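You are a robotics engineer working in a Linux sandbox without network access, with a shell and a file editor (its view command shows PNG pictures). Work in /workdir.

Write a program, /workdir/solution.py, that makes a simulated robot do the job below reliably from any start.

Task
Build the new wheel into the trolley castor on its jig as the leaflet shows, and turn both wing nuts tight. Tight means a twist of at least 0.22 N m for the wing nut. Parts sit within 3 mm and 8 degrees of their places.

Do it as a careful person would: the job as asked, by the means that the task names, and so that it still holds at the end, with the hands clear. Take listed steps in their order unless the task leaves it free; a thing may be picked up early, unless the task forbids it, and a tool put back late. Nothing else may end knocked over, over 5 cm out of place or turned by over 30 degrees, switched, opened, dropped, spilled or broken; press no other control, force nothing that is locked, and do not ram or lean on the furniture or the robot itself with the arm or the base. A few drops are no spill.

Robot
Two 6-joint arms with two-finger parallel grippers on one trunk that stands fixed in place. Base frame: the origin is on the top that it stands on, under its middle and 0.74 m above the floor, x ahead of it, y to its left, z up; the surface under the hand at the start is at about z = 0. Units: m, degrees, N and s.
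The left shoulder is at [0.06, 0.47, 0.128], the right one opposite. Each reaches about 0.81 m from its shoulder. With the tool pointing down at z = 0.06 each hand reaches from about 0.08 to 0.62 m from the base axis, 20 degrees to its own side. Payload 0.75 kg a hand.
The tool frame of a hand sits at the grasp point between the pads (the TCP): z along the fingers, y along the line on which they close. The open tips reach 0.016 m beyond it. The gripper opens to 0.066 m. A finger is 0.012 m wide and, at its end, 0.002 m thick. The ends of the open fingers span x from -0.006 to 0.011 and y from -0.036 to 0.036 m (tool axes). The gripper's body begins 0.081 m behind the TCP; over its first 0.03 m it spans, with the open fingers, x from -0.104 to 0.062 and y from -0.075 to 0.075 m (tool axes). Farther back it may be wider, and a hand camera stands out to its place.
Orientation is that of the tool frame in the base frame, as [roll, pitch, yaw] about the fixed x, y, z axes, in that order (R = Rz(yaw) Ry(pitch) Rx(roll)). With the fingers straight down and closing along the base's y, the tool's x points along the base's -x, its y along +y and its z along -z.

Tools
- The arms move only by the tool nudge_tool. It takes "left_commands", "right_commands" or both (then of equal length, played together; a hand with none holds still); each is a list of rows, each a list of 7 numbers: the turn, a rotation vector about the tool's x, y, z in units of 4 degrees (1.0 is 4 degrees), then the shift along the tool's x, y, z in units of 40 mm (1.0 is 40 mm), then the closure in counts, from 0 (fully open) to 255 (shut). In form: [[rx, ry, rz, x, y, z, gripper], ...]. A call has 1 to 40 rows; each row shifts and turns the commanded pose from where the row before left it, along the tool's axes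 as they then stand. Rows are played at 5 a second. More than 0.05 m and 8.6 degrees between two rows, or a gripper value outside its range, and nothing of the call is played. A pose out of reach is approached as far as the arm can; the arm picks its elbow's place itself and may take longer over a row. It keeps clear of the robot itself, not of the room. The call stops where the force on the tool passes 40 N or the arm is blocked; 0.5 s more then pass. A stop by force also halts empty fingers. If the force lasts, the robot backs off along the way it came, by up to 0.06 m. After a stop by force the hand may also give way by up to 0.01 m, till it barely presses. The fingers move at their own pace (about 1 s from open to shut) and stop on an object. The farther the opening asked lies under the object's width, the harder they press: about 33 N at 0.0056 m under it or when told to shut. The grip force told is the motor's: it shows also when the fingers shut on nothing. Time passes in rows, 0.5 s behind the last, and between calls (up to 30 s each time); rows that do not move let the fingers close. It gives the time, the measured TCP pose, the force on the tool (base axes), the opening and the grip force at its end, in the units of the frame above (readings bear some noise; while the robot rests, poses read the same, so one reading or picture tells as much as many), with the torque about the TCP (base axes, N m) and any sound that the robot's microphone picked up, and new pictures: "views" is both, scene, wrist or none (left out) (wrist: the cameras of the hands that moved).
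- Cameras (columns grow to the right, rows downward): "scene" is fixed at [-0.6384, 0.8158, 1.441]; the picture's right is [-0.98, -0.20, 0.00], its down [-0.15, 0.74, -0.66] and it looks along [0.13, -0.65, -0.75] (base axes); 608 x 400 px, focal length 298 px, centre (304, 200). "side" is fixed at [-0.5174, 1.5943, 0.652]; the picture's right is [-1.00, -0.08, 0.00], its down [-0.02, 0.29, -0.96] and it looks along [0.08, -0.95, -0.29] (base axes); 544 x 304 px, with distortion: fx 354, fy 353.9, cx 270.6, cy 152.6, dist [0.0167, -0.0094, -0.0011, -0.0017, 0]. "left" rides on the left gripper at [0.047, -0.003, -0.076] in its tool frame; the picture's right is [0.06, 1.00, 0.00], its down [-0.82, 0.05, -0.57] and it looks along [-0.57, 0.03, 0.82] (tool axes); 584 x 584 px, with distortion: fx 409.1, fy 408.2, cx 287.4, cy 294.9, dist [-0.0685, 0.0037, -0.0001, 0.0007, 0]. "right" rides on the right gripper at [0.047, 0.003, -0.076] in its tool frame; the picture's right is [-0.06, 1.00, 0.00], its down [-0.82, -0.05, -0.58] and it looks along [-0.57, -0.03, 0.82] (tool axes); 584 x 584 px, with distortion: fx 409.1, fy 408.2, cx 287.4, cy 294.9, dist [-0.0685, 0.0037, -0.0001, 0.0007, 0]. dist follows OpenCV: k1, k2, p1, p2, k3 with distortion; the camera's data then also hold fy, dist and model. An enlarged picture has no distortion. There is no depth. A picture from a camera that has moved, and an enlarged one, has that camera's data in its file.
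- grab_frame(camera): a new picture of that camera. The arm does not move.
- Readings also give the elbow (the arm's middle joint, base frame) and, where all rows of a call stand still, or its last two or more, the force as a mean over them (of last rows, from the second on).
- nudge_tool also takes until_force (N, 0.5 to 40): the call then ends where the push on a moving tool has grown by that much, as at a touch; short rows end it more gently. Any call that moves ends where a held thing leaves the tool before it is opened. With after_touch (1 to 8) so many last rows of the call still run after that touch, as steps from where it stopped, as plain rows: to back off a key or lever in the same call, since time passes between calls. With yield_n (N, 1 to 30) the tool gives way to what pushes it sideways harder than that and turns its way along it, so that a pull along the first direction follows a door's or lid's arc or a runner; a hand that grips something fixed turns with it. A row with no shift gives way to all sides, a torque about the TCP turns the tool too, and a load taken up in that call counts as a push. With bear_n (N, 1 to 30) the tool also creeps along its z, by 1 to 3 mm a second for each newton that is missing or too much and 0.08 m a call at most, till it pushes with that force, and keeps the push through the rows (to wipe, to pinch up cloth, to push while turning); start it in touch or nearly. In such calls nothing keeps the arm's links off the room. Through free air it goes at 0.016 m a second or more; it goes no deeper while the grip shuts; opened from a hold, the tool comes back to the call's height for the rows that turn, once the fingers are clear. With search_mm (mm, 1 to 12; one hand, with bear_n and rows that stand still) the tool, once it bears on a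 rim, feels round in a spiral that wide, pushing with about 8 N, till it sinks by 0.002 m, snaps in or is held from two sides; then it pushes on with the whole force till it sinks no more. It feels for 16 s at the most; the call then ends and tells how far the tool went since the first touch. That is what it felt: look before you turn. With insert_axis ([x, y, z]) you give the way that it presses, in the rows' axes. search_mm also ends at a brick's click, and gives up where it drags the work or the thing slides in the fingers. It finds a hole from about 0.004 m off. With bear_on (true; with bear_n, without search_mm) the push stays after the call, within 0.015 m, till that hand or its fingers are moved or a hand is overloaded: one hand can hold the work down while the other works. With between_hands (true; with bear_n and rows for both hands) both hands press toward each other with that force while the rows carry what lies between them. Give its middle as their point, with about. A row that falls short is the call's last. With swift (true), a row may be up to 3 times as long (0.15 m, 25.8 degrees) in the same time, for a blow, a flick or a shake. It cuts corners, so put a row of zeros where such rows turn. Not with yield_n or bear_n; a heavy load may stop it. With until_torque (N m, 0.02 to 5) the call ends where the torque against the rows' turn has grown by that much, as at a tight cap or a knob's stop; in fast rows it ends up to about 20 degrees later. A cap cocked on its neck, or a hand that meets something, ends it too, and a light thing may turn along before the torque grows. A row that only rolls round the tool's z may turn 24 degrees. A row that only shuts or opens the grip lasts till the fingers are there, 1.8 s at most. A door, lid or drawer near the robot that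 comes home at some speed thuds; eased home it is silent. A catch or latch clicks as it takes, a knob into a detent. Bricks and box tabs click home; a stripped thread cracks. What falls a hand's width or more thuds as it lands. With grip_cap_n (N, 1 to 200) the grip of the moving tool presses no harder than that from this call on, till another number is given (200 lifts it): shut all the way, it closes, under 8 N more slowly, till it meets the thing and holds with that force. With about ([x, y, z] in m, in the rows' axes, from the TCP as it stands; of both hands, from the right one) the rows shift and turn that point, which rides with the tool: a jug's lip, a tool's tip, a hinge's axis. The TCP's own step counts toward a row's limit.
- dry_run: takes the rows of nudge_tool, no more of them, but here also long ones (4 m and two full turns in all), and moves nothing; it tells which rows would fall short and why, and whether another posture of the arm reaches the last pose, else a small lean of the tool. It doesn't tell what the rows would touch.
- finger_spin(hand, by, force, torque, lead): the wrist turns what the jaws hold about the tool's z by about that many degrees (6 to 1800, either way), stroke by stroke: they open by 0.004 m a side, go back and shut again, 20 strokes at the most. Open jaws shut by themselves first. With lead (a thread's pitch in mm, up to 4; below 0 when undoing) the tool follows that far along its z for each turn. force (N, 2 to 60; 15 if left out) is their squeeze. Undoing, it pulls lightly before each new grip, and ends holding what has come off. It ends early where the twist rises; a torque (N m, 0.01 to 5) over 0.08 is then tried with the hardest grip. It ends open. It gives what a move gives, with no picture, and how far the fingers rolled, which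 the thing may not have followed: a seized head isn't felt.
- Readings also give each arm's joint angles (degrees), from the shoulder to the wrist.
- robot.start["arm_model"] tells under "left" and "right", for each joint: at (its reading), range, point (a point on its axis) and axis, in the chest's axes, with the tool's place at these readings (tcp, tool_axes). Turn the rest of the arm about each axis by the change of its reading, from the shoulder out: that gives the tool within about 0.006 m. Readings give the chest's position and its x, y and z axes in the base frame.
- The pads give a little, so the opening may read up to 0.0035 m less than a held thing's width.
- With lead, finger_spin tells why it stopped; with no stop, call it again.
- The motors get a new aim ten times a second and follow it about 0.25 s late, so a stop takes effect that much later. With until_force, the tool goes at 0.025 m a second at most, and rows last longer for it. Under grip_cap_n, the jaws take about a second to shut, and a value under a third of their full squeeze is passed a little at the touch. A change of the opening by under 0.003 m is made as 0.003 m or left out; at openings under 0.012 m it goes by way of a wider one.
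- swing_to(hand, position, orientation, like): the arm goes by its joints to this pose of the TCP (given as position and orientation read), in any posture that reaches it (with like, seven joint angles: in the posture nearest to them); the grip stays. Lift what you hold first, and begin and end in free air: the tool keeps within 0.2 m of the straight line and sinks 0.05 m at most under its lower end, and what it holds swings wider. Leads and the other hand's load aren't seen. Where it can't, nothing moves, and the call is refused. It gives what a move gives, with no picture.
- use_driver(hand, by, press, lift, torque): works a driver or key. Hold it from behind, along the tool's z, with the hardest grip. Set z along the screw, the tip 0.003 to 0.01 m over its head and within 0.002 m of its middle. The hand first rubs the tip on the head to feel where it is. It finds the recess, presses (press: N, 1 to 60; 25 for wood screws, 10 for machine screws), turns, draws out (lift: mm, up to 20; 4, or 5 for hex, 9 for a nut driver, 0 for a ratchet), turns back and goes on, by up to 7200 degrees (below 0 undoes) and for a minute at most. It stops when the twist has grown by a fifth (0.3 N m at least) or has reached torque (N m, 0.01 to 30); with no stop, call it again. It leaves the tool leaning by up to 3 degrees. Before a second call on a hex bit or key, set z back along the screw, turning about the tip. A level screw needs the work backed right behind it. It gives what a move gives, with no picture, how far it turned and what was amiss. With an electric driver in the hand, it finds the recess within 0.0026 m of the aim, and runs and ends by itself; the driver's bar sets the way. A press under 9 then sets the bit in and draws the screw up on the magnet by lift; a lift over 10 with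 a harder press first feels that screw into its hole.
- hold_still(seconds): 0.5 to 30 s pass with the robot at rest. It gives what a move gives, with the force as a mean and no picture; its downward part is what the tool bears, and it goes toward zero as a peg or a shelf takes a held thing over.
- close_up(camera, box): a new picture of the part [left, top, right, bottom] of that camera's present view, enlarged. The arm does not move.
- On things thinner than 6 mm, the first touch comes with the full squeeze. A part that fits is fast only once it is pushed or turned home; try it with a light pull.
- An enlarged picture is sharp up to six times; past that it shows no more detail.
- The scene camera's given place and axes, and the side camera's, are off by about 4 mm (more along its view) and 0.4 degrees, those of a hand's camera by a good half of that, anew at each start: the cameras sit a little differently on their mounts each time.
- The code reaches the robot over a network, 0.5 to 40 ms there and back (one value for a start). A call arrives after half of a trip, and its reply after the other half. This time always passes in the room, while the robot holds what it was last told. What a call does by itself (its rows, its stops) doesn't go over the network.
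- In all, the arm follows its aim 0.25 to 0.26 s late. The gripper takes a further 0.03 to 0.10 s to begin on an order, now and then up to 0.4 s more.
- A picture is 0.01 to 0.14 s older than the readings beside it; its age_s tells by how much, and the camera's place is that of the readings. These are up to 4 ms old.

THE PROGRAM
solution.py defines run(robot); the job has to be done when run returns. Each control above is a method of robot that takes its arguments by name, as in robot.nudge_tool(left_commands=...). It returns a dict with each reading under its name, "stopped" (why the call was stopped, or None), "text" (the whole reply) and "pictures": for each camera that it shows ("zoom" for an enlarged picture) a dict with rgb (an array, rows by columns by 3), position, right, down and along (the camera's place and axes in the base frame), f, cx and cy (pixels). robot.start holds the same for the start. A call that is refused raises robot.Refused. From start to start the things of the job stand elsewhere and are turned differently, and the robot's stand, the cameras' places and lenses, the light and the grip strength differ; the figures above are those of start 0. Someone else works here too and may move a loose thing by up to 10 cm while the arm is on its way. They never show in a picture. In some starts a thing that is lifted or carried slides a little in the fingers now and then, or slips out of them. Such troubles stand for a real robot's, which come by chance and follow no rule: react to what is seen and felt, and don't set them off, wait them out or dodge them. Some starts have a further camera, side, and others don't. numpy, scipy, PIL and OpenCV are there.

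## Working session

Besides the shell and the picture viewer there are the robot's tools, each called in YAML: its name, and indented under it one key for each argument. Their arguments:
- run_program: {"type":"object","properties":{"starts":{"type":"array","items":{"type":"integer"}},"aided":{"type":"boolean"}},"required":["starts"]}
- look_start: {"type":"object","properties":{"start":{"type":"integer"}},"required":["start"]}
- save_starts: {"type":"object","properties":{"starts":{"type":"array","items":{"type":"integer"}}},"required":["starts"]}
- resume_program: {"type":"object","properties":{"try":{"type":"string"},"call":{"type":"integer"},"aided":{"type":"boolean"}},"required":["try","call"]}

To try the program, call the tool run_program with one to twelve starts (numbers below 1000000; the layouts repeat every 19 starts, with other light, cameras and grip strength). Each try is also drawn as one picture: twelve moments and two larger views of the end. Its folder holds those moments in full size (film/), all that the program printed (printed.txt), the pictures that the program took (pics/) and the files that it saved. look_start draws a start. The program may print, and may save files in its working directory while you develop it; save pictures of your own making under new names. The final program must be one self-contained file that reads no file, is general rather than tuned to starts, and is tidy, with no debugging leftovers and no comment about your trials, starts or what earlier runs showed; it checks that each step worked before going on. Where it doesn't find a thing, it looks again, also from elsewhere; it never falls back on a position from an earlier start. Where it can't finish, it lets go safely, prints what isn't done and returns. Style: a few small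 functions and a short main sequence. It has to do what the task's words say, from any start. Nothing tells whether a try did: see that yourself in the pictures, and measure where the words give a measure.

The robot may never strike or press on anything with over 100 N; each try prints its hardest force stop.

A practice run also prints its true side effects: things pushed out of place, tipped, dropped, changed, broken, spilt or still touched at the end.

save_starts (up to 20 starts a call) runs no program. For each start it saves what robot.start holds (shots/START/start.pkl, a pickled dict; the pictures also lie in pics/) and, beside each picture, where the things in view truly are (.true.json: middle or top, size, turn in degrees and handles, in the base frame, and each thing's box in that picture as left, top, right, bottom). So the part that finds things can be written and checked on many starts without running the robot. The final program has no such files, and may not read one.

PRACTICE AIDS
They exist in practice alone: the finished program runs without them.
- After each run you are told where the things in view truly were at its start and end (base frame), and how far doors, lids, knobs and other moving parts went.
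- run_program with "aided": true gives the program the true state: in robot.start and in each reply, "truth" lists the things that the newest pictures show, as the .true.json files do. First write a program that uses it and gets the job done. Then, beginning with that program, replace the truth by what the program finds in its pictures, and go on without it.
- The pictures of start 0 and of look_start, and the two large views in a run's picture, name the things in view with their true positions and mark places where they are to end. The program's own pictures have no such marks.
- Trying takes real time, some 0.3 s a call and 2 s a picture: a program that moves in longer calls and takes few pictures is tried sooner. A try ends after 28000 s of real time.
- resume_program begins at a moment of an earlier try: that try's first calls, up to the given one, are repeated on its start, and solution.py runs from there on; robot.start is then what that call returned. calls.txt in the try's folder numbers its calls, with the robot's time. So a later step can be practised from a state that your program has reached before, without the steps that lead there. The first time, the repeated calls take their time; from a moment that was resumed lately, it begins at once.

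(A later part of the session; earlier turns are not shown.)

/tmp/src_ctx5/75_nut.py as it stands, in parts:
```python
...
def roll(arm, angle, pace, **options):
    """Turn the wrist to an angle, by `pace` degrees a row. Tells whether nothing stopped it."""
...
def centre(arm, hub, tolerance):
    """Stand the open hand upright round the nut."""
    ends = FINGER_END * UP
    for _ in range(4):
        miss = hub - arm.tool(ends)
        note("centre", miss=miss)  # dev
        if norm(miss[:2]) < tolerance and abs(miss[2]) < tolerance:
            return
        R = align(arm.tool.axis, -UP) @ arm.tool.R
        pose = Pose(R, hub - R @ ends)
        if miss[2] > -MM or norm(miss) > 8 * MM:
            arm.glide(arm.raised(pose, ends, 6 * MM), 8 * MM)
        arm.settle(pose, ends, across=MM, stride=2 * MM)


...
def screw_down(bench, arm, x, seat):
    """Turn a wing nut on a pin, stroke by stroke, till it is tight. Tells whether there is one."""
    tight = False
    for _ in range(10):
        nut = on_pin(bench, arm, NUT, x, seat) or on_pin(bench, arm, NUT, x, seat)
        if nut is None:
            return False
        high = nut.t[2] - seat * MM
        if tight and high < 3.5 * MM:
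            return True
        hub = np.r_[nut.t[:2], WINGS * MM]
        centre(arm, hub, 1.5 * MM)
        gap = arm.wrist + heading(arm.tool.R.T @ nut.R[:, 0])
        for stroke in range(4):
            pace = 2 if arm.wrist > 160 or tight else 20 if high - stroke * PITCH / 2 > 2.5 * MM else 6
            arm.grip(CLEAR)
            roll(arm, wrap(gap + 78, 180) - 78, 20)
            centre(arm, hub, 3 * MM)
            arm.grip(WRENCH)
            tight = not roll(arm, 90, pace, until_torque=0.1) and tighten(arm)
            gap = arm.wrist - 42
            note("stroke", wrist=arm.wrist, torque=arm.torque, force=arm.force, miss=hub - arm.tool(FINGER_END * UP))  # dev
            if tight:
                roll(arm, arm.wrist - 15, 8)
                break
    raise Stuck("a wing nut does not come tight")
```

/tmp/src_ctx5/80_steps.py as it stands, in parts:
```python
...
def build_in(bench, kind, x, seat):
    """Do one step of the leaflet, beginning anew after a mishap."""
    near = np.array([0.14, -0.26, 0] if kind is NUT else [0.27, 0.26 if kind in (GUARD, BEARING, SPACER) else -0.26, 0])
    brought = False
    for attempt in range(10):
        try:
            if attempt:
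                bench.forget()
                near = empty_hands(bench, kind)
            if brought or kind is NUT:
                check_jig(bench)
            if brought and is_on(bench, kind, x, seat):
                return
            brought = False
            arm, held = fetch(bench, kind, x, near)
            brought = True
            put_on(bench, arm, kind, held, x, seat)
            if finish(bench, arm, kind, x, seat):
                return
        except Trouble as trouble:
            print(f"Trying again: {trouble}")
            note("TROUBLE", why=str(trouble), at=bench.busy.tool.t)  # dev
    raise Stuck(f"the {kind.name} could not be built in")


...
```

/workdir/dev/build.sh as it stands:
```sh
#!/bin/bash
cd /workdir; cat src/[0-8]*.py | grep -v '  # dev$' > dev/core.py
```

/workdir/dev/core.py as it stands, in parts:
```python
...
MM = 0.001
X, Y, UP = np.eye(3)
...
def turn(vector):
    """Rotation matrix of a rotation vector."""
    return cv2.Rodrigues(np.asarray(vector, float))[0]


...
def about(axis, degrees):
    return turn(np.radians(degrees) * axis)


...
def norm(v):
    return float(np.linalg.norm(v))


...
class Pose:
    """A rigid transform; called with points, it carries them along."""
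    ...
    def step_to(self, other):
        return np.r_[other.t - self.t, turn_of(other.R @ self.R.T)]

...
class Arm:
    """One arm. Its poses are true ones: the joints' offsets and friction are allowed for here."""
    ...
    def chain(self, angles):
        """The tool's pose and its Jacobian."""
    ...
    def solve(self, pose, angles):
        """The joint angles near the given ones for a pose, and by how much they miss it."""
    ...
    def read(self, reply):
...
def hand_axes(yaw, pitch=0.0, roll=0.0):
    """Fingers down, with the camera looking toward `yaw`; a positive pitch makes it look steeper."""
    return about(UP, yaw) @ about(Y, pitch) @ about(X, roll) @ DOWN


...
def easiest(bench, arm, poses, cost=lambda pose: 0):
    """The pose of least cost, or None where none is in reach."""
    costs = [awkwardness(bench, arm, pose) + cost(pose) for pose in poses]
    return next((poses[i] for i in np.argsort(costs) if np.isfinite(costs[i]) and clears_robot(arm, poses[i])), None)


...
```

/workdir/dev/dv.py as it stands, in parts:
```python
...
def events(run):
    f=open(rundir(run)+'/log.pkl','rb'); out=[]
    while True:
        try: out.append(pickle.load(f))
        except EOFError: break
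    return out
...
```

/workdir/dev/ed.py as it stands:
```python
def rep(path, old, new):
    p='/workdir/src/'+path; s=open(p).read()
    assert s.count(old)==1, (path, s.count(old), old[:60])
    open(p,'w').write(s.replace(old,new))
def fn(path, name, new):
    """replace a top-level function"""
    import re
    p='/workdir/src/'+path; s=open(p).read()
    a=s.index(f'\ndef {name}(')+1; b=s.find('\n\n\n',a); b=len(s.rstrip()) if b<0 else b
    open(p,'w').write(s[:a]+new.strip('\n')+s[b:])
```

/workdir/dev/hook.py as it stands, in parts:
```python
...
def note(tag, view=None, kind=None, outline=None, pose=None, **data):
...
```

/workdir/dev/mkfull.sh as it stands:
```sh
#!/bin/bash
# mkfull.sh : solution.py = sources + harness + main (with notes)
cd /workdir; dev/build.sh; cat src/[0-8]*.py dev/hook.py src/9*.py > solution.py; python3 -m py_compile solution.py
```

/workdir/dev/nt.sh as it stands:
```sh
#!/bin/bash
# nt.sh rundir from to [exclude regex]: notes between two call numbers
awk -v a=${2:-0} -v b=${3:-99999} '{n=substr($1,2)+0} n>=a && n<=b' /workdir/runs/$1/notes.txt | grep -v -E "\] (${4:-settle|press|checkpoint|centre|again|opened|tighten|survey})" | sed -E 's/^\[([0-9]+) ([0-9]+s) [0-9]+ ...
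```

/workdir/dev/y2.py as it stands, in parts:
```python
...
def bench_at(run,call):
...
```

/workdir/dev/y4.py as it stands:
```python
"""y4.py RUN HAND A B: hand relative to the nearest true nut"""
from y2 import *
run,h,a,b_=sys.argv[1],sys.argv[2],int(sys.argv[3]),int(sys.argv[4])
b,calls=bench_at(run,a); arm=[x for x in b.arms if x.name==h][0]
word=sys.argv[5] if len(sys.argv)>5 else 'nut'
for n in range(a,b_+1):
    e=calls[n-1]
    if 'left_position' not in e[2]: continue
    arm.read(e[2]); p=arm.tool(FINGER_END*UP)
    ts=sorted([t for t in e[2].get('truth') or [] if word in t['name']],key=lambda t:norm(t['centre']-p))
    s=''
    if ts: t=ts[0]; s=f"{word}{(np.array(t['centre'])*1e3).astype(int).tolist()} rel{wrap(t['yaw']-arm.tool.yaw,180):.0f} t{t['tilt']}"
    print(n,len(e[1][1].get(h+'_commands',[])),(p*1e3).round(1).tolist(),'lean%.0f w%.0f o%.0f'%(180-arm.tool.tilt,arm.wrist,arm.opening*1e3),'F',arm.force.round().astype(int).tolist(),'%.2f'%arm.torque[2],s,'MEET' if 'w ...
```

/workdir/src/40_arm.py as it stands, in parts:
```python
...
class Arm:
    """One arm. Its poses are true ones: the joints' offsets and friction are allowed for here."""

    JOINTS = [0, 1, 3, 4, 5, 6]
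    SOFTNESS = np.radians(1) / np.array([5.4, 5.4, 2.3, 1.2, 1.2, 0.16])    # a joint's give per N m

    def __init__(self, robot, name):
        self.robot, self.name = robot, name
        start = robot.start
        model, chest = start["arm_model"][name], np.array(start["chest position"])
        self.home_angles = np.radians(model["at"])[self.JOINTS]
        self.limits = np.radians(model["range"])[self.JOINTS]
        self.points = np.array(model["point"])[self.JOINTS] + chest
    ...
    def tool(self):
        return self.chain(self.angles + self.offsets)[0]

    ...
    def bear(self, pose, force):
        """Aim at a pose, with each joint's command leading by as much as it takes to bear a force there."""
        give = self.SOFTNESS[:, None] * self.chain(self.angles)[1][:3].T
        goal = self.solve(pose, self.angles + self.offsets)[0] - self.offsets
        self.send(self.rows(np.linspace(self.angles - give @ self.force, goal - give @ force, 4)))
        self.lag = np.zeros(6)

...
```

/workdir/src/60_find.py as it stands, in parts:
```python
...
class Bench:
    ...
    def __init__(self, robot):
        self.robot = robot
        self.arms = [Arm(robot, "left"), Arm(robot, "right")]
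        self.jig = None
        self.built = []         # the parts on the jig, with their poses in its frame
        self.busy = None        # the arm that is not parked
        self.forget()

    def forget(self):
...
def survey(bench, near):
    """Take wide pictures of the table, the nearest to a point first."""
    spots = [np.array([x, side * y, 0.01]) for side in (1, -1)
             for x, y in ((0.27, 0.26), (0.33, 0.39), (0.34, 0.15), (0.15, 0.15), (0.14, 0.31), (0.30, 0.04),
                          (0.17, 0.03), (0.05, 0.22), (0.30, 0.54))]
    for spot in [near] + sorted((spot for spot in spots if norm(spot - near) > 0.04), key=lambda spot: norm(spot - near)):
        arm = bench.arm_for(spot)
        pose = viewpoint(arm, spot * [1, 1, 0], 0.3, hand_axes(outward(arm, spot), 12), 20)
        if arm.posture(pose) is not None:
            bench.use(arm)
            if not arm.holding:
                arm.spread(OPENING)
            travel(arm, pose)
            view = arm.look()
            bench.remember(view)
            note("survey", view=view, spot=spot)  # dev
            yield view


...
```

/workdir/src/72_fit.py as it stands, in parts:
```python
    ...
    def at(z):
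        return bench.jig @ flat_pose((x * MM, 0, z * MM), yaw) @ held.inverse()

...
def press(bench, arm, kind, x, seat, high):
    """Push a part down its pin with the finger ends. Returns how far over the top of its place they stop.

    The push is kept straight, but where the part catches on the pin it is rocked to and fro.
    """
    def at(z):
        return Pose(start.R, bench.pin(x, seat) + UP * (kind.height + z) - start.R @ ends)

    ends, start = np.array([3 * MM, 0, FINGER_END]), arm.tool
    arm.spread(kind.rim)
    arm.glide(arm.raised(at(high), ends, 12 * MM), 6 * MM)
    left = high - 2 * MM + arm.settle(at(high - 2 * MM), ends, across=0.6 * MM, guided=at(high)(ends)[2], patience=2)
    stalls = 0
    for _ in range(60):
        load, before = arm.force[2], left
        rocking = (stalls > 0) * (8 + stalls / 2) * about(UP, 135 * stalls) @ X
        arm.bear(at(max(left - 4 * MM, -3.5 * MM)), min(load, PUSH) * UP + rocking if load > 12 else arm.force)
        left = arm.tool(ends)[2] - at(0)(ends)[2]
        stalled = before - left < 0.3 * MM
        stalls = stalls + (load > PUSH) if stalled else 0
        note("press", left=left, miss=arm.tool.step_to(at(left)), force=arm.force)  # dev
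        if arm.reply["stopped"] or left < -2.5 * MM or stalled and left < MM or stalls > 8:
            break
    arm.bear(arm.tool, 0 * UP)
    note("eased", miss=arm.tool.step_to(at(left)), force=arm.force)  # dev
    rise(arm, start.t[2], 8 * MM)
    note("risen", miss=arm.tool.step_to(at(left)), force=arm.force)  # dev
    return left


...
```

```bash
cd /workdir && cat runs/026_start29/notes.txt | cut -c1-170
```

```text
[97 241s 621] placed bearing n001 high=34.98 at=[307.9, -84.1, 65.0] tilt=1.7 sup=1.00/59
[98 243s 625] settle   miss=[0.34, -0.57, -14.71, -1.2, 0.53, -0.01] force=[1.7, 3.9, 2.1]
[99 244s 627] settle   miss=[0.6, -0.7, -11.77, -0.96, 0.33, 0.09] force=[-0.6, -1.9, 0.8]
[100 244s 628] settle   miss=[0.55, -0.4, -8.75, -0.63, 0.18, 0.08] force=[-0.3, -0.4, 1.2]
[101 245s 630] settle   miss=[0.29, -0.74, -5.62, -0.44, 0.06, -0.02] force=[-1.0, -0.9, 0.6]
[102 246s 632] settle   miss=[-0.01, 0.27, -4.62, -0.07, 0.06, -0.12] force=[-1.9, -2.4, 0.6]
[103 247s 634] settle   miss=[-0.22, 0.28, -3.02, 0.01, 0.11, -0.13] force=[0.5, 0.5, 2.5]
[104 247s 636] settle   miss=[-0.83, -0.54, -1.82, -0.05, 0.19, -0.04] force=[0.6, -1.1, 6.8]
[105 248s 639] settle   miss=[-0.81, -0.52, -1.71, 0.0, 0.11, -0.04] force=[-2.4, -4.4, 9.7]
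[106 249s 642] settle   miss=[-0.81, -0.52, -1.71, 0.0, 0.11, -0.04] force=[-3.3, -3.6, 11.3]
[107 250s 648] press   left=34.7 miss=[-0.77, -0.43, -0.01, -0.05, 0.19, -0.04] force=[-0.6, -4.9, 19.0]
[108 251s 653] press   left=34.73 miss=[-0.76, -0.35, -0.03, -0.43, 0.42, -0.06] force=[1.9, 1.7, 23.6]
[109 252s 659] press   left=34.73 miss=[-0.66, -0.35, -0.03, -0.44, 0.42, -0.06] force=[-2.7, -4.6, 23.6]
[110 253s 665] press   left=29.16 miss=[-0.05, 0.68, 0.01, 0.24, -0.1, 0.04] force=[3.9, 4.7, 19.6]
[111 254s 671] press   left=23.34 miss=[-0.41, -0.33, 0.01, 0.1, -0.08, 0.11] force=[-1.9, -2.8, 19.6]
[112 255s 678] press   left=19.34 miss=[-0.38, 0.16, 0.01, 0.17, -0.03, 0.08] force=[0.1, 1.2, 18.3]
[113 257s 686] press   left=15.43 miss=[-0.04, 0.25, 0.0, -0.05, -0.06, 0.05] force=[0.7, 0.7, 18.6]
[114 258s 692] press   left=12.21 miss=[-0.23, -0.25, 0.01, 0.08, -0.1, 0.04] force=[0.2, -1.2, 19.7]
[115 259s 699] press   left=7.44 miss=[-0.36, 0.1, -0.02, -0.28, 0.26, -0.01] force=[2.1, 3.6, 19.0]
[116 260s 705] press   left=5.83 miss=[-0.55, 0.0, -0.02, -0.28, 0.25, -0.02] force=[-3.4, -4.3, 21.0]
[117 261s 711] press   left=0.08 miss=[-0.23, 0.02, 0.01, 0.15, -0.07, 0.07] force=[1.6, 2.2, 19.7]
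[118 262s 717] press   left=-0.43 miss=[-0.23, 0.13, 0.01, 0.2, -0.15, 0.17] force=[-0.8, -3.1, 26.9]
[119 263s 724] press   left=-0.58 miss=[-0.3, 0.39, -0.02, -0.29, 0.24, 0.05] force=[0.3, 0.6, 32.6]
[120 264s 731] eased   miss=[-5.47, -7.5, -6.95, -1.98, 1.07, 0.14] force=[-1.4, -2.9, -1.6]
[121 267s 739] risen   miss=[-6.22, -8.9, -58.01, -2.38, 1.32, -0.19] force=[0.1, 1.0, -3.5]
```

```bash
cd /workdir/dev && cat > y6.py <<'E'
from y2 import *
b,_=bench_at('24:29',172); arm=b.arms[1]
calls=[e for e in events(sys.argv[1]) if e[0]=='call']
cmd=arm.chain(arm.angles)[0]; qc=arm.angles; A=[];T=[]
for e in calls:
    rows=e[1][1].get('right_commands')
    if not rows: continue
    for r in rows: cmd=cmd@Pose(turn(np.radians(np.array(r[:3])*4)),np.array(r[3:6])*0.04)
    arm.read(e[2]); qc=arm.solve(cmd,qc)[0]; J=arm.chain(arm.angles)[1]; tau=-J.T@np.r_[arm.force,arm.torque]
    print(np.degrees(qc-arm.angles).round(2),tau.round(2),arm.force,arm.torque); A.append(np.degrees(qc-arm.angles)); T.append(tau)
A=np.array(A);T=np.array(T)
for j in range(6): print(j,np.polyfit(A[:,j],T[:,j],1).round(2))
E
python3 y6.py 26:29
```

```text
[ 0.   -0.99 -0.57 -0.09  0.36  0.1 ] [ 0.23 -1.26 -0.73  0.1   0.19  0.04] [ 0.5 -0.3 -3.2] [ 0.18 -0.06  0.03]
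[ 0.01 -0.9  -0.23  0.1  -0.15  0.04] [-0.42 -1.02  0.33 -0.29  0.65 -0.  ] [ 1.3  3.8 -2.1] [-0.05  0.16  0.  ]
[ 0.18  0.09  0.28  0.08 -0.21  0.13] [-0.32  0.9   1.64 -0.1   0.68  0.03] [1.7 3.9 2.1] [-0.17  0.04  0.04]
[ 0.17  0.42  0.28 -0.06 -0.16  0.07] [ 0.23  0.46 -0.16  0.12 -0.23  0.01] [-0.6 -1.9  0.8] [ 0.12 -0.1   0.  ]
[ 0.17  0.41  0.28 -0.16 -0.21  0.05] [-0.04  0.4   0.07  0.03 -0.23  0.01] [-0.3 -0.4  1.2] [-0.13  0.04  0.02]
[ 0.17  0.37  0.33 -0.28 -0.13  0.14] [-0.15  0.26 -0.17 -0.14 -0.22 -0.02] [-1.  -0.9  0.6] [ 0.07  0.04 -0.02]
[ 0.18  0.22  0.37 -0.2  -0.17  0.24] [-0.15  0.28 -0.6  -0.1  -0.49  0.01] [-1.9 -2.4  0.6] [ 0.13 -0.02  0.  ]
[ 0.16  0.66  0.28  0.04 -0.13  0.27] [ 0.1   1.    0.75 -0.03 -0.03 -0.04] [0.5 0.5 2.5] [-0.12  0.11 -0.03]
[ 0.15  0.77  0.35  0.14 -0.09  0.22] [ 0.47  2.98  1.67  0.06 -0.21  0.03] [ 0.6 -1.1  6.8] [-0.01  0.14  0.03]
[ 0.16  0.94  0.43  0.1  -0.38  0.24] [ 0.13  4.06  1.13  0.02 -1.17  0.  ] [-2.4 -4.4  9.7] [-0.13  0.08  0.01]
[ 0.16  1.15  0.43  0.1  -0.43  0.21] [-0.39  4.73  1.58 -0.23 -1.2  -0.02] [-3.3 -3.6 11.3] [-0.18  0.12 -0.01]
[ 0.16  1.34  0.92  0.24 -0.97  0.2 ] [ 0.9   8.06  3.69  0.31 -1.31  0.03] [-0.6 -4.9 19. ] [-0.34  0.21  0.05]
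[-0.01  1.88  1.49  0.02 -0.15  0.23] [ 0.29 10.45  7.09 -0.09  0.13  0.02] [ 1.9  1.7 23.6] [-0.28  0.23  0.03]
[-0.07  2.38  1.13  0.04 -0.44  0.24] [ 0.05 10.34  5.   -0.12 -1.23  0.01] [-2.7 -4.6 23.6] [-0.13  0.1   0.02]
[-0.05  2.24  1.77  0.05  0.4   0.22] [ 0.37  9.15  7.31 -0.05  1.16 -0.01] [ 3.9  4.7 19.6] [ 0.01  0.01 -0.01]
[-0.09  1.9   1.08 -0.07 -0.54  0.14] [-0.09  8.61  4.35 -0.15 -0.84  0.04] [-1.9 -2.8 19.6] [-0.09  0.07  0.04]
[-0.06  1.82  1.71  0.01 -0.21  0.06] [-0.28  8.4   5.46 -0.2   0.2   0.03] [ 0.1  1.2 18.3] [ 0.01 -0.06  0.03]
[ 0.04  1.85  1.51  0.01 -0.36  0.09] [ 0.05  8.28  5.26 -0.03 -0.05  0.04] [ 0.7  0.7 18.6] [-0.21  0.05  0.05]
[ 0.05  1.77  1.66 -0.06 -0.85  0.08] [ 0.35  8.65  4.93  0.05 -0.46  0.01] [ 0.2 -1.2 19.7] [-0.22  0.09  0.02]
[-0.    1.94  1.35 -0.12 -0.07  0.09] [-0.04  8.75  6.42 -0.23  0.67 -0.03] [ 2.1  3.6 19. ] [-0.1   0.11 -0.02]
[ 0.04  2.25  0.66 -0.01 -0.63  0.11] [-0.29  8.85  3.75 -0.19 -1.42  0.01] [-3.4 -4.3 21. ] [-0.28  0.14  0.02]
[0.1  2.06 1.47 0.08 0.32 0.04] [ 0.11  9.26  6.36 -0.14  0.62 -0.02] [ 1.6  2.2 19.7] [ 0.11 -0.07 -0.03]
[ 0.13  2.11  1.59  0.05 -0.97 -0.09] [ 0.41 11.64  6.01  0.09 -1.02  0.01] [-0.8 -3.1 26.9] [-0.33  0.11  0.03]
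[ 0.09  2.64  1.8  -0.06 -0.37 -0.11] [ 0.01 14.49  8.8  -0.3  -0.22 -0.05] [ 0.3  0.6 32.6] [-0.26  0.21 -0.04]
[ 0.18 -0.2  -0.54 -0.1  -0.13 -0.  ] [ 0.15 -0.94 -1.44  0.18 -0.63  0.02] [-1.4 -2.9 -1.6] [-0.03 -0.07  0.02]
[ 0.19 -0.94 -0.79 -0.22  0.44  0.35] [-0.23 -1.47 -0.66 -0.08  0.29  0.03] [ 0.1  1.  -3.5] [ 0.13 -0.06  0.02]
0 [0.18 0.04]
1 [4.23 0.62]
2 [3.64 0.33]
3 [ 0.21 -0.05]
4 [1.41 0.09]
5 [0.03 0.  ]
```

```bash
cd /workdir && cat > /tmp/p3.py <<'E'
import sys; sys.path.insert(0,'/workdir/dev')
from ed import *
rep('40_arm.py','[5.4, 5.4, 2.3, 1.2, 1.2, 0.16])    #','[5.4, 5.4, 4.3, 2.2, 2.2, 0.3])     #')
rep('72_fit.py','''    arm.bear(arm.tool, 0 * UP)
    note("eased", miss=arm.tool.step_to(at(left)), force=arm.force)  # dev
''','''    for load in (16, 5):
        if arm.force[2] > load + 5:
            arm.bear(arm.tool, load * UP)
            note("eased", miss=arm.tool.step_to(at(left)), force=arm.force)  # dev
''')
E
python3 /tmp/p3.py; dev/nt.sh 024_start20 500 900 'settle' | grep -n -E 'stroke|centre|placed|TROUBLE|=====|jig' | cut -c1-170 | sed -n 1,75p
```

```text
5:516 placed washer n060 high=2.21 at=[247.4,-43.4,68.2] tilt=2.9 sup=0.98/65
8:527 ===== nut 
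10:530 jig shift=[-0.07,-0.15,-0.32,-0.13,0.09,0.23] at=[257.0,-38.4,-0.3] tilt=0.2 sup=1.00/133
19:566 placed nut n065 high=7.61 at=[310.0,-10.5,74.6] tilt=1.3 sup=0.80/119
20:566 centre miss=[-0.96,-0.28,-1.91]
21:567 centre miss=[-0.54,-0.24,-0.6]
22:569 centre miss=[0.04,-0.94,3.35]
23:575 centre miss=[-0.5,0.13,4.15]
24:576 centre miss=[-0.41,0.7,-0.55]
25:578 stroke wrist=89.14 torque=[0.05,-0.1,0.06] force=[3.6,3.4,-0.9] miss=[-4.35,1.27,-7.34]
26:580 centre miss=[-3.25,-0.1,-7.59]
27:583 centre miss=[0.05,1.0,1.92]
28:585 stroke wrist=89.98 torque=[-0.14,0.01,0.02] force=[3.5,3.0,2.7] miss=[-2.55,1.54,4.06]
29:587 centre miss=[0.28,-0.74,3.61]
30:591 centre miss=[0.44,0.39,1.87]
31:593 stroke wrist=90.15 torque=[-0.06,0.09,0.06] force=[-0.6,-0.1,0.8] miss=[-1.75,0.55,1.7]
32:595 centre miss=[-1.63,0.1,2.2]
33:597 stroke wrist=89.62 torque=[-0.09,0.05,-0.02] force=[0.6,1.2,1.1] miss=[-2.97,0.83,2.5]
34:599 placed nut n066 high=4.61 at=[309.7,-10.7,71.6] tilt=1.8 sup=0.87/123
35:599 centre miss=[-2.8,0.8,2.43]
36:603 centre miss=[0.61,0.58,1.76]
37:609 centre miss=[0.53,-0.73,1.52]
38:612 centre miss=[0.82,0.02,0.73]
39:614 centre miss=[-0.39,-1.51,0.88]
40:616 stroke wrist=89.42 torque=[-0.08,0.02,0.05] force=[0.1,-0.9,3.0] miss=[-1.67,1.36,0.99]
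41:618 centre miss=[-0.89,0.2,2.42]
42:620 stroke wrist=89.57 torque=[0.13,-0.04,0.04] force=[-3.2,-6.2,-1.4] miss=[-1.52,1.28,3.13]
43:622 centre miss=[-0.7,1.46,4.12]
44:625 centre miss=[0.8,-0.36,-0.3]
45:627 stroke wrist=89.83 torque=[-0.17,0.02,0.1] force=[2.0,1.0,1.4] miss=[-3.66,1.23,0.22]
46:629 centre miss=[-0.34,-2.63,0.63]
47:631 stroke wrist=89.18 torque=[0.12,-0.07,0.03] force=[-1.1,-2.6,-0.9] miss=[-2.86,1.76,1.02]
48:633 placed nut n067 high=1.81 at=[310.0,-10.7,68.8] tilt=1.5 sup=0.87/125
49:633 centre miss=[-0.68,-0.93,0.84]
50:635 centre miss=[-0.03,-0.67,0.58]
51:637 stroke wrist=89.09 torque=[0.0,-0.04,0.06] force=[-1.2,-6.2,1.0] miss=[-3.43,1.3,-0.15]
52:639 centre miss=[-0.44,-0.66,-0.03]
53:641 stroke wrist=88.98 torque=[0.1,-0.05,0.03] force=[-0.2,-1.3,-1.6] miss=[-2.59,1.52,2.78]
54:643 centre miss=[0.09,-0.73,2.69]
55:645 stroke wrist=89.11 torque=[0.1,-0.12,0.08] force=[-2.2,-4.9,-1.7] miss=[-3.01,1.42,2.06]
56:647 centre miss=[-0.45,-1.64,2.14]
73:664 stroke wrist=-32.35 torque=[0.25,0.14,0.89] force=[-0.5,-4.1,-0.9] miss=[-0.01,-2.64,1.56]
74:667 placed nut n068 high=-0.01 at=[309.9,-10.9,67.0] tilt=1.6 sup=0.82/117
75:667 ===== nut 
77:670 jig shift=[-0.22,0.13,-0.29,0.08,0.27,0.2] at=[256.5,-38.4,-0.3] tilt=0.3 sup=1.00/133
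87:710 placed nut n074 high=7.35 at=[248.3,-42.8,75.4] tilt=1.2 sup=0.80/117
88:710 centre miss=[-1.25,-1.17,3.61]
89:715 centre miss=[-0.25,0.74,-0.08]
90:717 centre miss=[0.11,0.73,2.37]
91:719 stroke wrist=89.29 torque=[0.04,0.01,0.05] force=[-0.6,-1.6,1.9] miss=[-0.52,1.92,2.9]
92:721 centre miss=[-0.09,1.39,3.19]
93:725 centre miss=[-0.3,0.32,1.24]
94:727 stroke wrist=89.32 torque=[-0.03,0.03,0.01] force=[0.2,0.6,1.0] miss=[-1.63,1.23,0.97]
95:729 centre miss=[-1.68,2.13,0.83]
96:731 stroke wrist=89.45 torque=[0.07,-0.05,0.05] force=[0.7,0.0,0.8] miss=[-0.85,1.61,2.05]
97:733 centre miss=[-0.54,2.49,2.17]
98:735 stroke wrist=89.49 torque=[-0.09,0.02,0.05] force=[-0.9,-2.1,0.9] miss=[-0.63,1.85,1.38]
99:737 placed nut n075 high=4.42 at=[248.2,-42.9,72.4] tilt=1.6 sup=0.90/128
100:737 centre miss=[-0.5,1.96,1.92]
101:742 centre miss=[-0.31,0.03,0.71]
102:744 centre miss=[-1.14,0.65,2.51]
103:746 stroke wrist=89.28 torque=[0.1,0.01,0.03] force=[-1.6,-4.2,0.1] miss=[-2.68,0.83,2.4]
104:748 centre miss=[-2.84,-1.53,2.25]
105:753 centre miss=[-0.82,-0.3,1.31]
106:755 stroke wrist=89.47 torque=[0.09,-0.01,0.04] force=[-3.5,-7.9,-0.6] miss=[-3.03,0.95,2.58]
107:757 centre miss=[-1.66,-0.95,2.47]
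108:759 stroke wrist=89.65 torque=[0.15,-0.03,0.01] force=[-2.1,-5.4,-0.4] miss=[-3.05,0.84,2.66]
109:761 centre miss=[-2.3,-1.74,2.41]
110:763 stroke wrist=89.88 torque=[-0.02,0.06,0.01] force=[-0.6,-3.7,0.2] miss=[-4.38,0.61,2.53]
111:765 placed nut n076 high=2.39 at=[248.0,-42.8,70.4] tilt=1.8 sup=0.90/128
112:765 centre miss=[-3.6,0.08,1.66]
113:769 centre miss=[0.23,0.25,0.83]
114:771 centre miss=[0.97,1.66,3.49]
115:777 centre miss=[-0.11,0.5,-1.92]
116:779 stroke wrist=89.65 torque=[-0.13,0.12,0.06] force=[1.3,0.1,2.6] miss=[-1.29,2.37,0.37]
```

```bash
cd /workdir && dev/nt.sh 024_start20 779 840 'settle' | cut -c1-150 | head -24; cd dev; python3 y4.py 24:20 right 779 795
```

```text
779 stroke wrist=89.65 torque=[-0.13,0.12,0.06] force=[1.3,0.1,2.6] miss=[-1.29,2.37,0.37]
781 centre miss=[-0.1,1.68,0.72]
783 stroke wrist=89.29 torque=[0.09,-0.06,0.08] force=[0.3,-0.1,0.8] miss=[-1.27,2.28,0.7]
785 centre miss=[-0.75,2.19,0.89]
787 stroke wrist=89.27 torque=[0.24,-0.11,-0.01] force=[-5.1,-11.2,6.8] miss=[1.56,5.85,0.61]
789 centre miss=[-4.99,3.36,-0.08]
793 centre miss=[-0.86,-0.04,0.11]
795 stroke wrist=89.62 torque=[-0.06,0.02,0.06] force=[-2.3,1.6,0.9] miss=[7.29,-0.67,0.79]
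797 placed nut n077 high=4.44 at=[249.1,-43.7,72.4] tilt=6.8 sup=0.20/29
799 placed nut n078 high=0.83 at=[248.9,-41.7,68.8] tilt=2.3 sup=0.20/29
802 jig shift=[5.75,14.35,-0.04,-1.02,-0.21,0.42] at=[262.7,-23.9,-0.0] tilt=1.0 sup=1.00/126
806 placed nut n079 high=-0.0 at=[253.7,-28.6,68.0] tilt=1.5 sup=0.81/116
808 placed nut n080 high=-0.01 at=[253.8,-28.6,68.0] tilt=1.5 sup=0.81/116
808 centre miss=[-0.21,-1.21,-21.77]
814 centre miss=[-0.28,-0.65,0.75]
816 centre miss=[-0.55,-1.69,0.06]
818 stroke wrist=89.2 torque=[0.06,-0.04,0.07] force=[-0.4,-4.0,0.5] miss=[-4.73,0.66,1.55]
820 centre miss=[-2.36,-1.33,1.44]
822 STOPPED why=stopped in row 18 (right hand): the torque grew by the amount asked; the commanded pose is now the measured one
823 tighten wrist=-32.48 torque=[0.05,-0.13,0.04] force=[0.2,-0.5,0.4]
824 tighten wrist=-30.29 torque=[-0.08,0.13,0.03] force=[1.0,2.2,2.0]
825 tighten wrist=-29.18 torque=[0.08,-0.09,0.09] force=[0.4,0.0,0.5]
826 tighten wrist=-27.28 torque=[0.07,-0.07,0.17] force=[0.4,-1.8,0.2]
827 tighten wrist=-25.47 torque=[0.1,-0.08,0.15] force=[0.5,-1.1,-0.1]
779 38 [249.3, -45.2, 80.1] lean1 w90 o22 F [1, 0, 3] 0.06 nut[244, -42, 79] rel50 t0  
780 1 [249.1, -44.4, 80.0] lean1 w90 o47 F [1, 2, 2] 0.03 nut[244, -42, 79] rel51 t0  
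781 12 [248.1, -44.5, 79.8] lean1 w-132 o47 F [-1, -2, 0] -0.04 nut[244, -42, 79] rel9 t0  
782 1 [247.8, -45.6, 80.3] lean1 w-132 o22 F [-3, -6, -1] -0.03 nut[244, -42, 79] rel9 t0  
783 37 [249.3, -45.1, 79.8] lean1 w89 o22 F [0, 0, 1] 0.08 nut[244, -42, 78] rel51 t0  
784 1 [248.9, -44.6, 79.8] lean1 w90 o47 F [1, 4, 2] 0.03 nut[244, -42, 78] rel51 t0  
785 12 [248.8, -45.0, 79.6] lean1 w-132 o47 F [-1, 1, 2] 0.00 nut[244, -42, 78] rel10 t0  
786 1 [248.7, -44.8, 79.5] lean1 w-132 o22 F [2, 3, 1] 0.02 nut[244, -42, 78] rel9 t0  
787 38 [246.5, -48.7, 79.9] lean2 w89 o20 F [-5, -11, 7] -0.01 nut[244, -42, 78] rel57 t0  
788 1 [244.1, -49.5, 80.4] lean2 w90 o44 F [-7, -14, 8] -0.03 nut[247, -34, 78] rel64 t0  
789 12 [253.0, -46.2, 80.6] lean0 w-132 o48 F [1, -1, 2] -0.07 nut[247, -34, 78] rel-62 t0  
790 2 [241.8, -41.0, 84.5] lean0 w-132 o47 F [3, 7, -1] 0.03 nut[247, -34, 78] rel-58 t0  
791 1 [244.7, -41.8, 83.0] lean1 w-131 o47 F [0, -1, 2] 0.00 nut[247, -34, 78] rel-57 t0  
792 1 [249.0, -43.2, 80.7] lean0 w-131 o47 F [0, 1, 2] 0.04 nut[247, -34, 78] rel-56 t0  
793 1 [248.9, -42.8, 80.4] lean0 w-131 o47 F [0, 1, 2] 0.02 nut[247, -34, 78] rel-56 t0  
794 1 [243.6, -41.2, 80.4] lean0 w-131 o23 F [-1, 0, 0] -0.04 nut[247, -34, 78] rel-25 t0  
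795 37 [240.7, -42.2, 79.7] lean0 w90 o22 F [-2, 2, 1] 0.06 nut[247, -34, 78] rel-43 t0  
```

```bash
cd /workdir && cat > /tmp/p4.py <<'E'
import sys; sys.path.insert(0,'/workdir/dev')
from ed import *
rep('75_nut.py','''            if tight:
                roll(arm, arm.wrist - 15, 8)
                break
''','''            roll(arm, arm.wrist - 25, 13)
            if tight:
                break
''')
rep('75_nut.py','abs(miss[2]) < tolerance:','abs(miss[2]) < 1.3 * tolerance:')
rep('75_nut.py','centre(arm, hub, 3 * MM)','centre(arm, hub, 2.3 * MM)')
rep('60_find.py','''        self.busy = None        # the arm that is not parked
''','''        self.busy = None        # the arm that is not parked
        self.attempt = 0        # how often the present step has been begun anew
''')
rep('60_find.py','''    spots = [np.array([x, side * y, 0.01]) for side in (1, -1)''','''    aside = 0.03 * (bench.attempt > 0) * about(UP, 137 * bench.attempt) @ X
    spots = [aside + (x, side * y, 0.01) for side in (1, -1)''')
rep('80_steps.py','''    for attempt in range(10):
        try:
            if attempt:''','''    for bench.attempt in range(10):
        try:
            if bench.attempt:''')
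E
python3 /tmp/p4.py; grep -h TROUBLE runs/01[4-9]*/notes.txt runs/02[0-4]*/notes.txt | sed 's/.*why=//; s/ at=.*//' | sort | uniq -c | sort -rn; cd dev; python3 - <<'E'
from dv import *
import re,collections
for r in sorted(glob.glob('/workdir/runs/01[4-9]*')+glob.glob('/workdir/runs/02[0-4]*')):
    try: ev=[e for e in events(r) if e[0]=='call']
    except Exception: continue
    out=[]
    for i,e in enumerate(ev):
        for k,v in e[2].items():
            if 'sound' in k or 'heard' in k: out.append((i+1,str(v)[:50]))
        if e[2].get('stopped') and 'torque' not in e[2]['stopped']: out.append((i+1,e[2]['stopped'][25:75]))
    if out: print(os.path.basename(r),out[:8])
E
```

```text
     13 the wing nut did not come up in the fingers
     10 the pin was not seen
     10 no wing nut was found
      8 the wing nut is out of reach
      5 the right arm would meet the robot
      4 the wing nut is no longer where it was
      1 the right arm was stopped in row 2 (right hand): the held thing left the tool; the commanded pose is now the measured one
      1 the left arm was stopped in row 10 (left hand): the held thing left the tool; the commanded pose is now the measured one
017_start14 [(130, 'nd): the force on the tool passed its limit at 44 ')]
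017_start7 [(344, 'and): the held thing left the tool; the commanded ')]
019_start8 [(26, 'and): the held thing left the tool; the commanded ')]
023_start0 [(305, 'nd): the force on the tool passed its limit at 46 '), (321, 'nd): the force on the tool passed its limit at 40 '), (822, 'nd): the held thing left the tool; the commanded p')]
023_start10 [(178, 'and): the force on the tool passed its limit at 45'), (440, 'and): the force on the tool passed its limit at 45')]
023_start6 [(125, 'nd): the force on the tool passed its limit at 44 '), (390, 'nd): the force on the tool passed its limit at 42 '), (627, 'thud'), (627, 'and): the held thing left the tool; the commanded '), (1179, 'thud'), (1179, 'nd): the held thing left the tool; the commanded p')]
023_start9 [(119, 'nd): the force on the tool passed its limit at 43 ')]
024_start22 [(264, 'nd): the force on the tool passed its limit at 40 '), (281, 'nd): the force on the tool passed its limit at 50 '), (389, 'and): the force on the tool passed its limit at 40')]
024_start23 [(124, 'nd): the force on the tool passed its limit at 46 '), (327, 'nd): the force on the tool passed its limit at 47 ')]
024_start29 [(172, 'and): the force on the tool passed its limit at 51'), (200, 'and): the force on the tool passed its limit at 47'), (215, 'and): the force on the tool passed its limit at 40'), (229, 'and): the force on the tool passed its limit at 43')]
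024_start30 [(128, 'nd): the force on the tool passed its limit at 42 '), (281, 'nd): the force on the tool passed its limit at 44 ')]
024_start31 [(386, 'and): the force on the tool passed its limit at 40'), (492, 'nd): the force on the tool passed its limit at 41 ')]
024_start36 [(298, 'nd): the force on the tool passed its limit at 44 ')]
024_start37 [(127, 'nd): the force on the tool passed its limit at 44 '), (159, 'nd): the held thing left the tool; the commanded p'), (691, 'and): the held thing left the tool; the commanded '), (1044, 'and): the held thing left the tool; the commanded ')]
```

```bash
cd /workdir && for x in "017_start7 344" "023_start0 822" "023_start6 627" "023_start6 1179" "024_start37 159" "024_start37 691" "024_start37 1044"; do set -- $x; echo "== $x"; dev/nt.sh $1 $(($2-12)) $(($2+14)) 'settle|centre|tighten|survey' | cut -c1-140 | head -8; done; grep -h ' held ' runs/024*/notes.txt | awk -F'shift=' '{print $2}' | python3 -c "
import sys,numpy as np
v=np.array([eval(l.split(']')[0]+']') for l in sys.stdin]); print(len(v)); print(v[(np.linalg.norm(v[:,:3],axis=1)>3)|(np.linalg.norm(v[:,3:5],axis=1)>6)])"
```

```text
== 017_start7 344
333 inspect plate n036 at=[306.0,-293.9,20.8] tilt=0.3 sup=1.00/133
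337 free plate n037 at=[305.0,-293.5,20.0] tilt=0.0 sup=0.89/105
337 again shift=[-1.05,0.41,-0.81,0.0,-0.01,0.04] support=0.89
342 gripped opening=15.1 force=33.0
344 STOPPED why=stopped in row 3 (right hand): the held thing left the tool; the commanded pose is now the measured one
== 023_start0 822
821 stroke wrist=-14.38 torque=[0.09,0.1,0.48] force=[1.4,-6.5,0.0] miss=[-4.02,2.48,3.48]
822 STOPPED why=stopped in row 2 (left hand): the held thing left the tool; the commanded pose is now the measured one
824 placed nut n080 high=-0.09 at=[265.7,66.6,67.9] tilt=2.1 sup=0.86/121
== 023_start6 627
617 free washer n069 at=[154.8,0.5,-0.9] tilt=0.0 sup=0.77/61
617 again shift=[-0.15,-0.82,-0.17,0.0,0.0,0.0] support=0.77
624 gripped opening=20.2 force=26.2
627 STOPPED why=stopped in row 10 (left hand): the held thing left the tool; the commanded pose is now the measured one
627 TROUBLE why=the left arm was stopped in row 10 (left hand): the held thing left the tool; the commanded pose is now the measured on
632 inspect washer n071 at=[179.8,64.6,-0.7] tilt=0.4 sup=1.00/79
632 grip arm=left ready=True lean=0.0
636 free washer n072 at=[179.8,65.4,-0.6] tilt=0.0 sup=1.00/79
== 023_start6 1179
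1169 gripped opening=36.5 force=26.0
1174 free nut n154 at=[225.6,130.0,98.7] tilt=0.5 sup=0.71/95
1174 held shift=[0.25,0.11,0.0,-0.0,0.01,-0.14] support=0.71
1174 tip n155 shift=[-4.41,0.75,0.0] at=[213.3,154.6,82.0] tilt=0.0 sup=0.08/3
1174 TROUBLE why=the pin was not seen at=[225.37,130.25,123.46]
1177 spot at=[156.0,36.0,0.0] room=78.3
1179 STOPPED why=stopped in row 5 (left hand): the held thing left the tool; the commanded pose is now the measured one
== 024_start37 159
148 placed bearing n013 high=47.68 at=[202.9,-8.8,77.7] tilt=7.3 sup=0.64/42
151 press left=45.09 miss=[-0.48,0.14,0.01,-0.07,0.06,0.04] force=[-0.7,2.8,13.7]
152 press left=44.88 miss=[-0.49,0.11,-0.01,0.43,0.14,0.03] force=[0.0,3.0,25.3]
153 press left=44.88 miss=[-0.6,0.21,-0.02,0.57,0.14,0.02] force=[-2.1,6.3,27.4]
154 press left=44.88 miss=[-0.61,0.3,-0.02,0.79,0.22,0.21] force=[-0.9,6.4,37.1]
156 placed bearing n014 high=47.28 at=[202.8,-8.6,77.3] tilt=5.2 sup=0.55/37
159 STOPPED why=stopped in row 1 (left hand): the held thing left the tool; the commanded pose is now the measured one
164 press left=45.99 miss=[0.58,1.14,-0.0,0.0,-0.07,-0.16] force=[0.3,-1.9,2.5]
== 024_start37 691
681 free nut n074 at=[126.7,-258.8,0.2] tilt=0.0 sup=0.82/106
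681 again shift=[0.19,-0.29,-0.24,0.0,0.01,-0.06] support=0.82
688 gripped opening=36.3 force=33.3
691 STOPPED why=stopped in row 2 (right hand): the held thing left the tool; the commanded pose is now the measured one
691 TROUBLE why=the right arm was stopped in row 2 (right hand): the held thing left the tool; the commanded pose is now the measured o
694 jig shift=[-0.43,-0.34,0.27,0.68,0.19,0.11] at=[255.2,19.9,0.3] tilt=0.7 sup=1.00/113
699 placed nut n075 high=-0.66 at=[201.7,-10.0,66.3] tilt=5.0 sup=0.24/35
705 inspect nut n077 at=[144.7,-200.9,-0.2] tilt=0.4 sup=0.84/106
== 024_start37 1044
1043 stroke wrist=14.25 torque=[0.23,0.03,0.72] force=[3.7,1.4,0.2] miss=[-1.66,-2.08,5.84]
1044 STOPPED why=stopped in row 2 (right hand): the held thing left the tool; the commanded pose is now the measured one
1046 placed nut n092 high=0.61 at=[264.1,24.6,68.6] tilt=1.5 sup=0.77/108Traceback (most recent call last):
  File "<string>", line 3, in <module>
    v=np.array([eval(l.split(']')[0]+']') for l in sys.stdin]); print(len(v)); print(v[(np.linalg.norm(v[:,:3],axis=1)>3)|(np.linalg.norm(v[:,3:5],axis=1)>6)])
                ~~~~^^^^^^^^^^^^^^^^^^^^^
  File "<string>", line 2
    ]
    ^
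SyntaxError: unmatched ']'
```

```bash
cd /workdir && dev/mkfull.sh
python3 - <<'E'
import sys; sys.path.insert(0,'/workdir/dev')
from y2 import *
b,calls=bench_at('24:36',600)
b.robot.dry_run=staticmethod(lambda **k:(print(np.round(list(k.values())[0],1)),{'text':'ok'})[1])
arm=b.arms[1]
print(easiest(b,arm,[Pose(hand_axes(y),(0.06,-0.31,0.03)) for y in range(0,360,30)]).yaw)
E
```

```text
[[ 0.   0.  -0.   0.  -0.   0.   0. ]
 [ 0.7 -0.6 -3.7  0.6  1.1  0.4  0. ]
 [ 0.5 -0.7 -3.7  0.7  1.   0.4  0. ]
 [ 0.2 -0.7 -3.8  0.7  1.   0.4  0. ]
 [-0.  -0.7 -3.8  0.7  0.9  0.3  0. ]
 [-0.1  0.  -0.1  0.1  0.   2.6  0. ]]
-120.00000000000001
```

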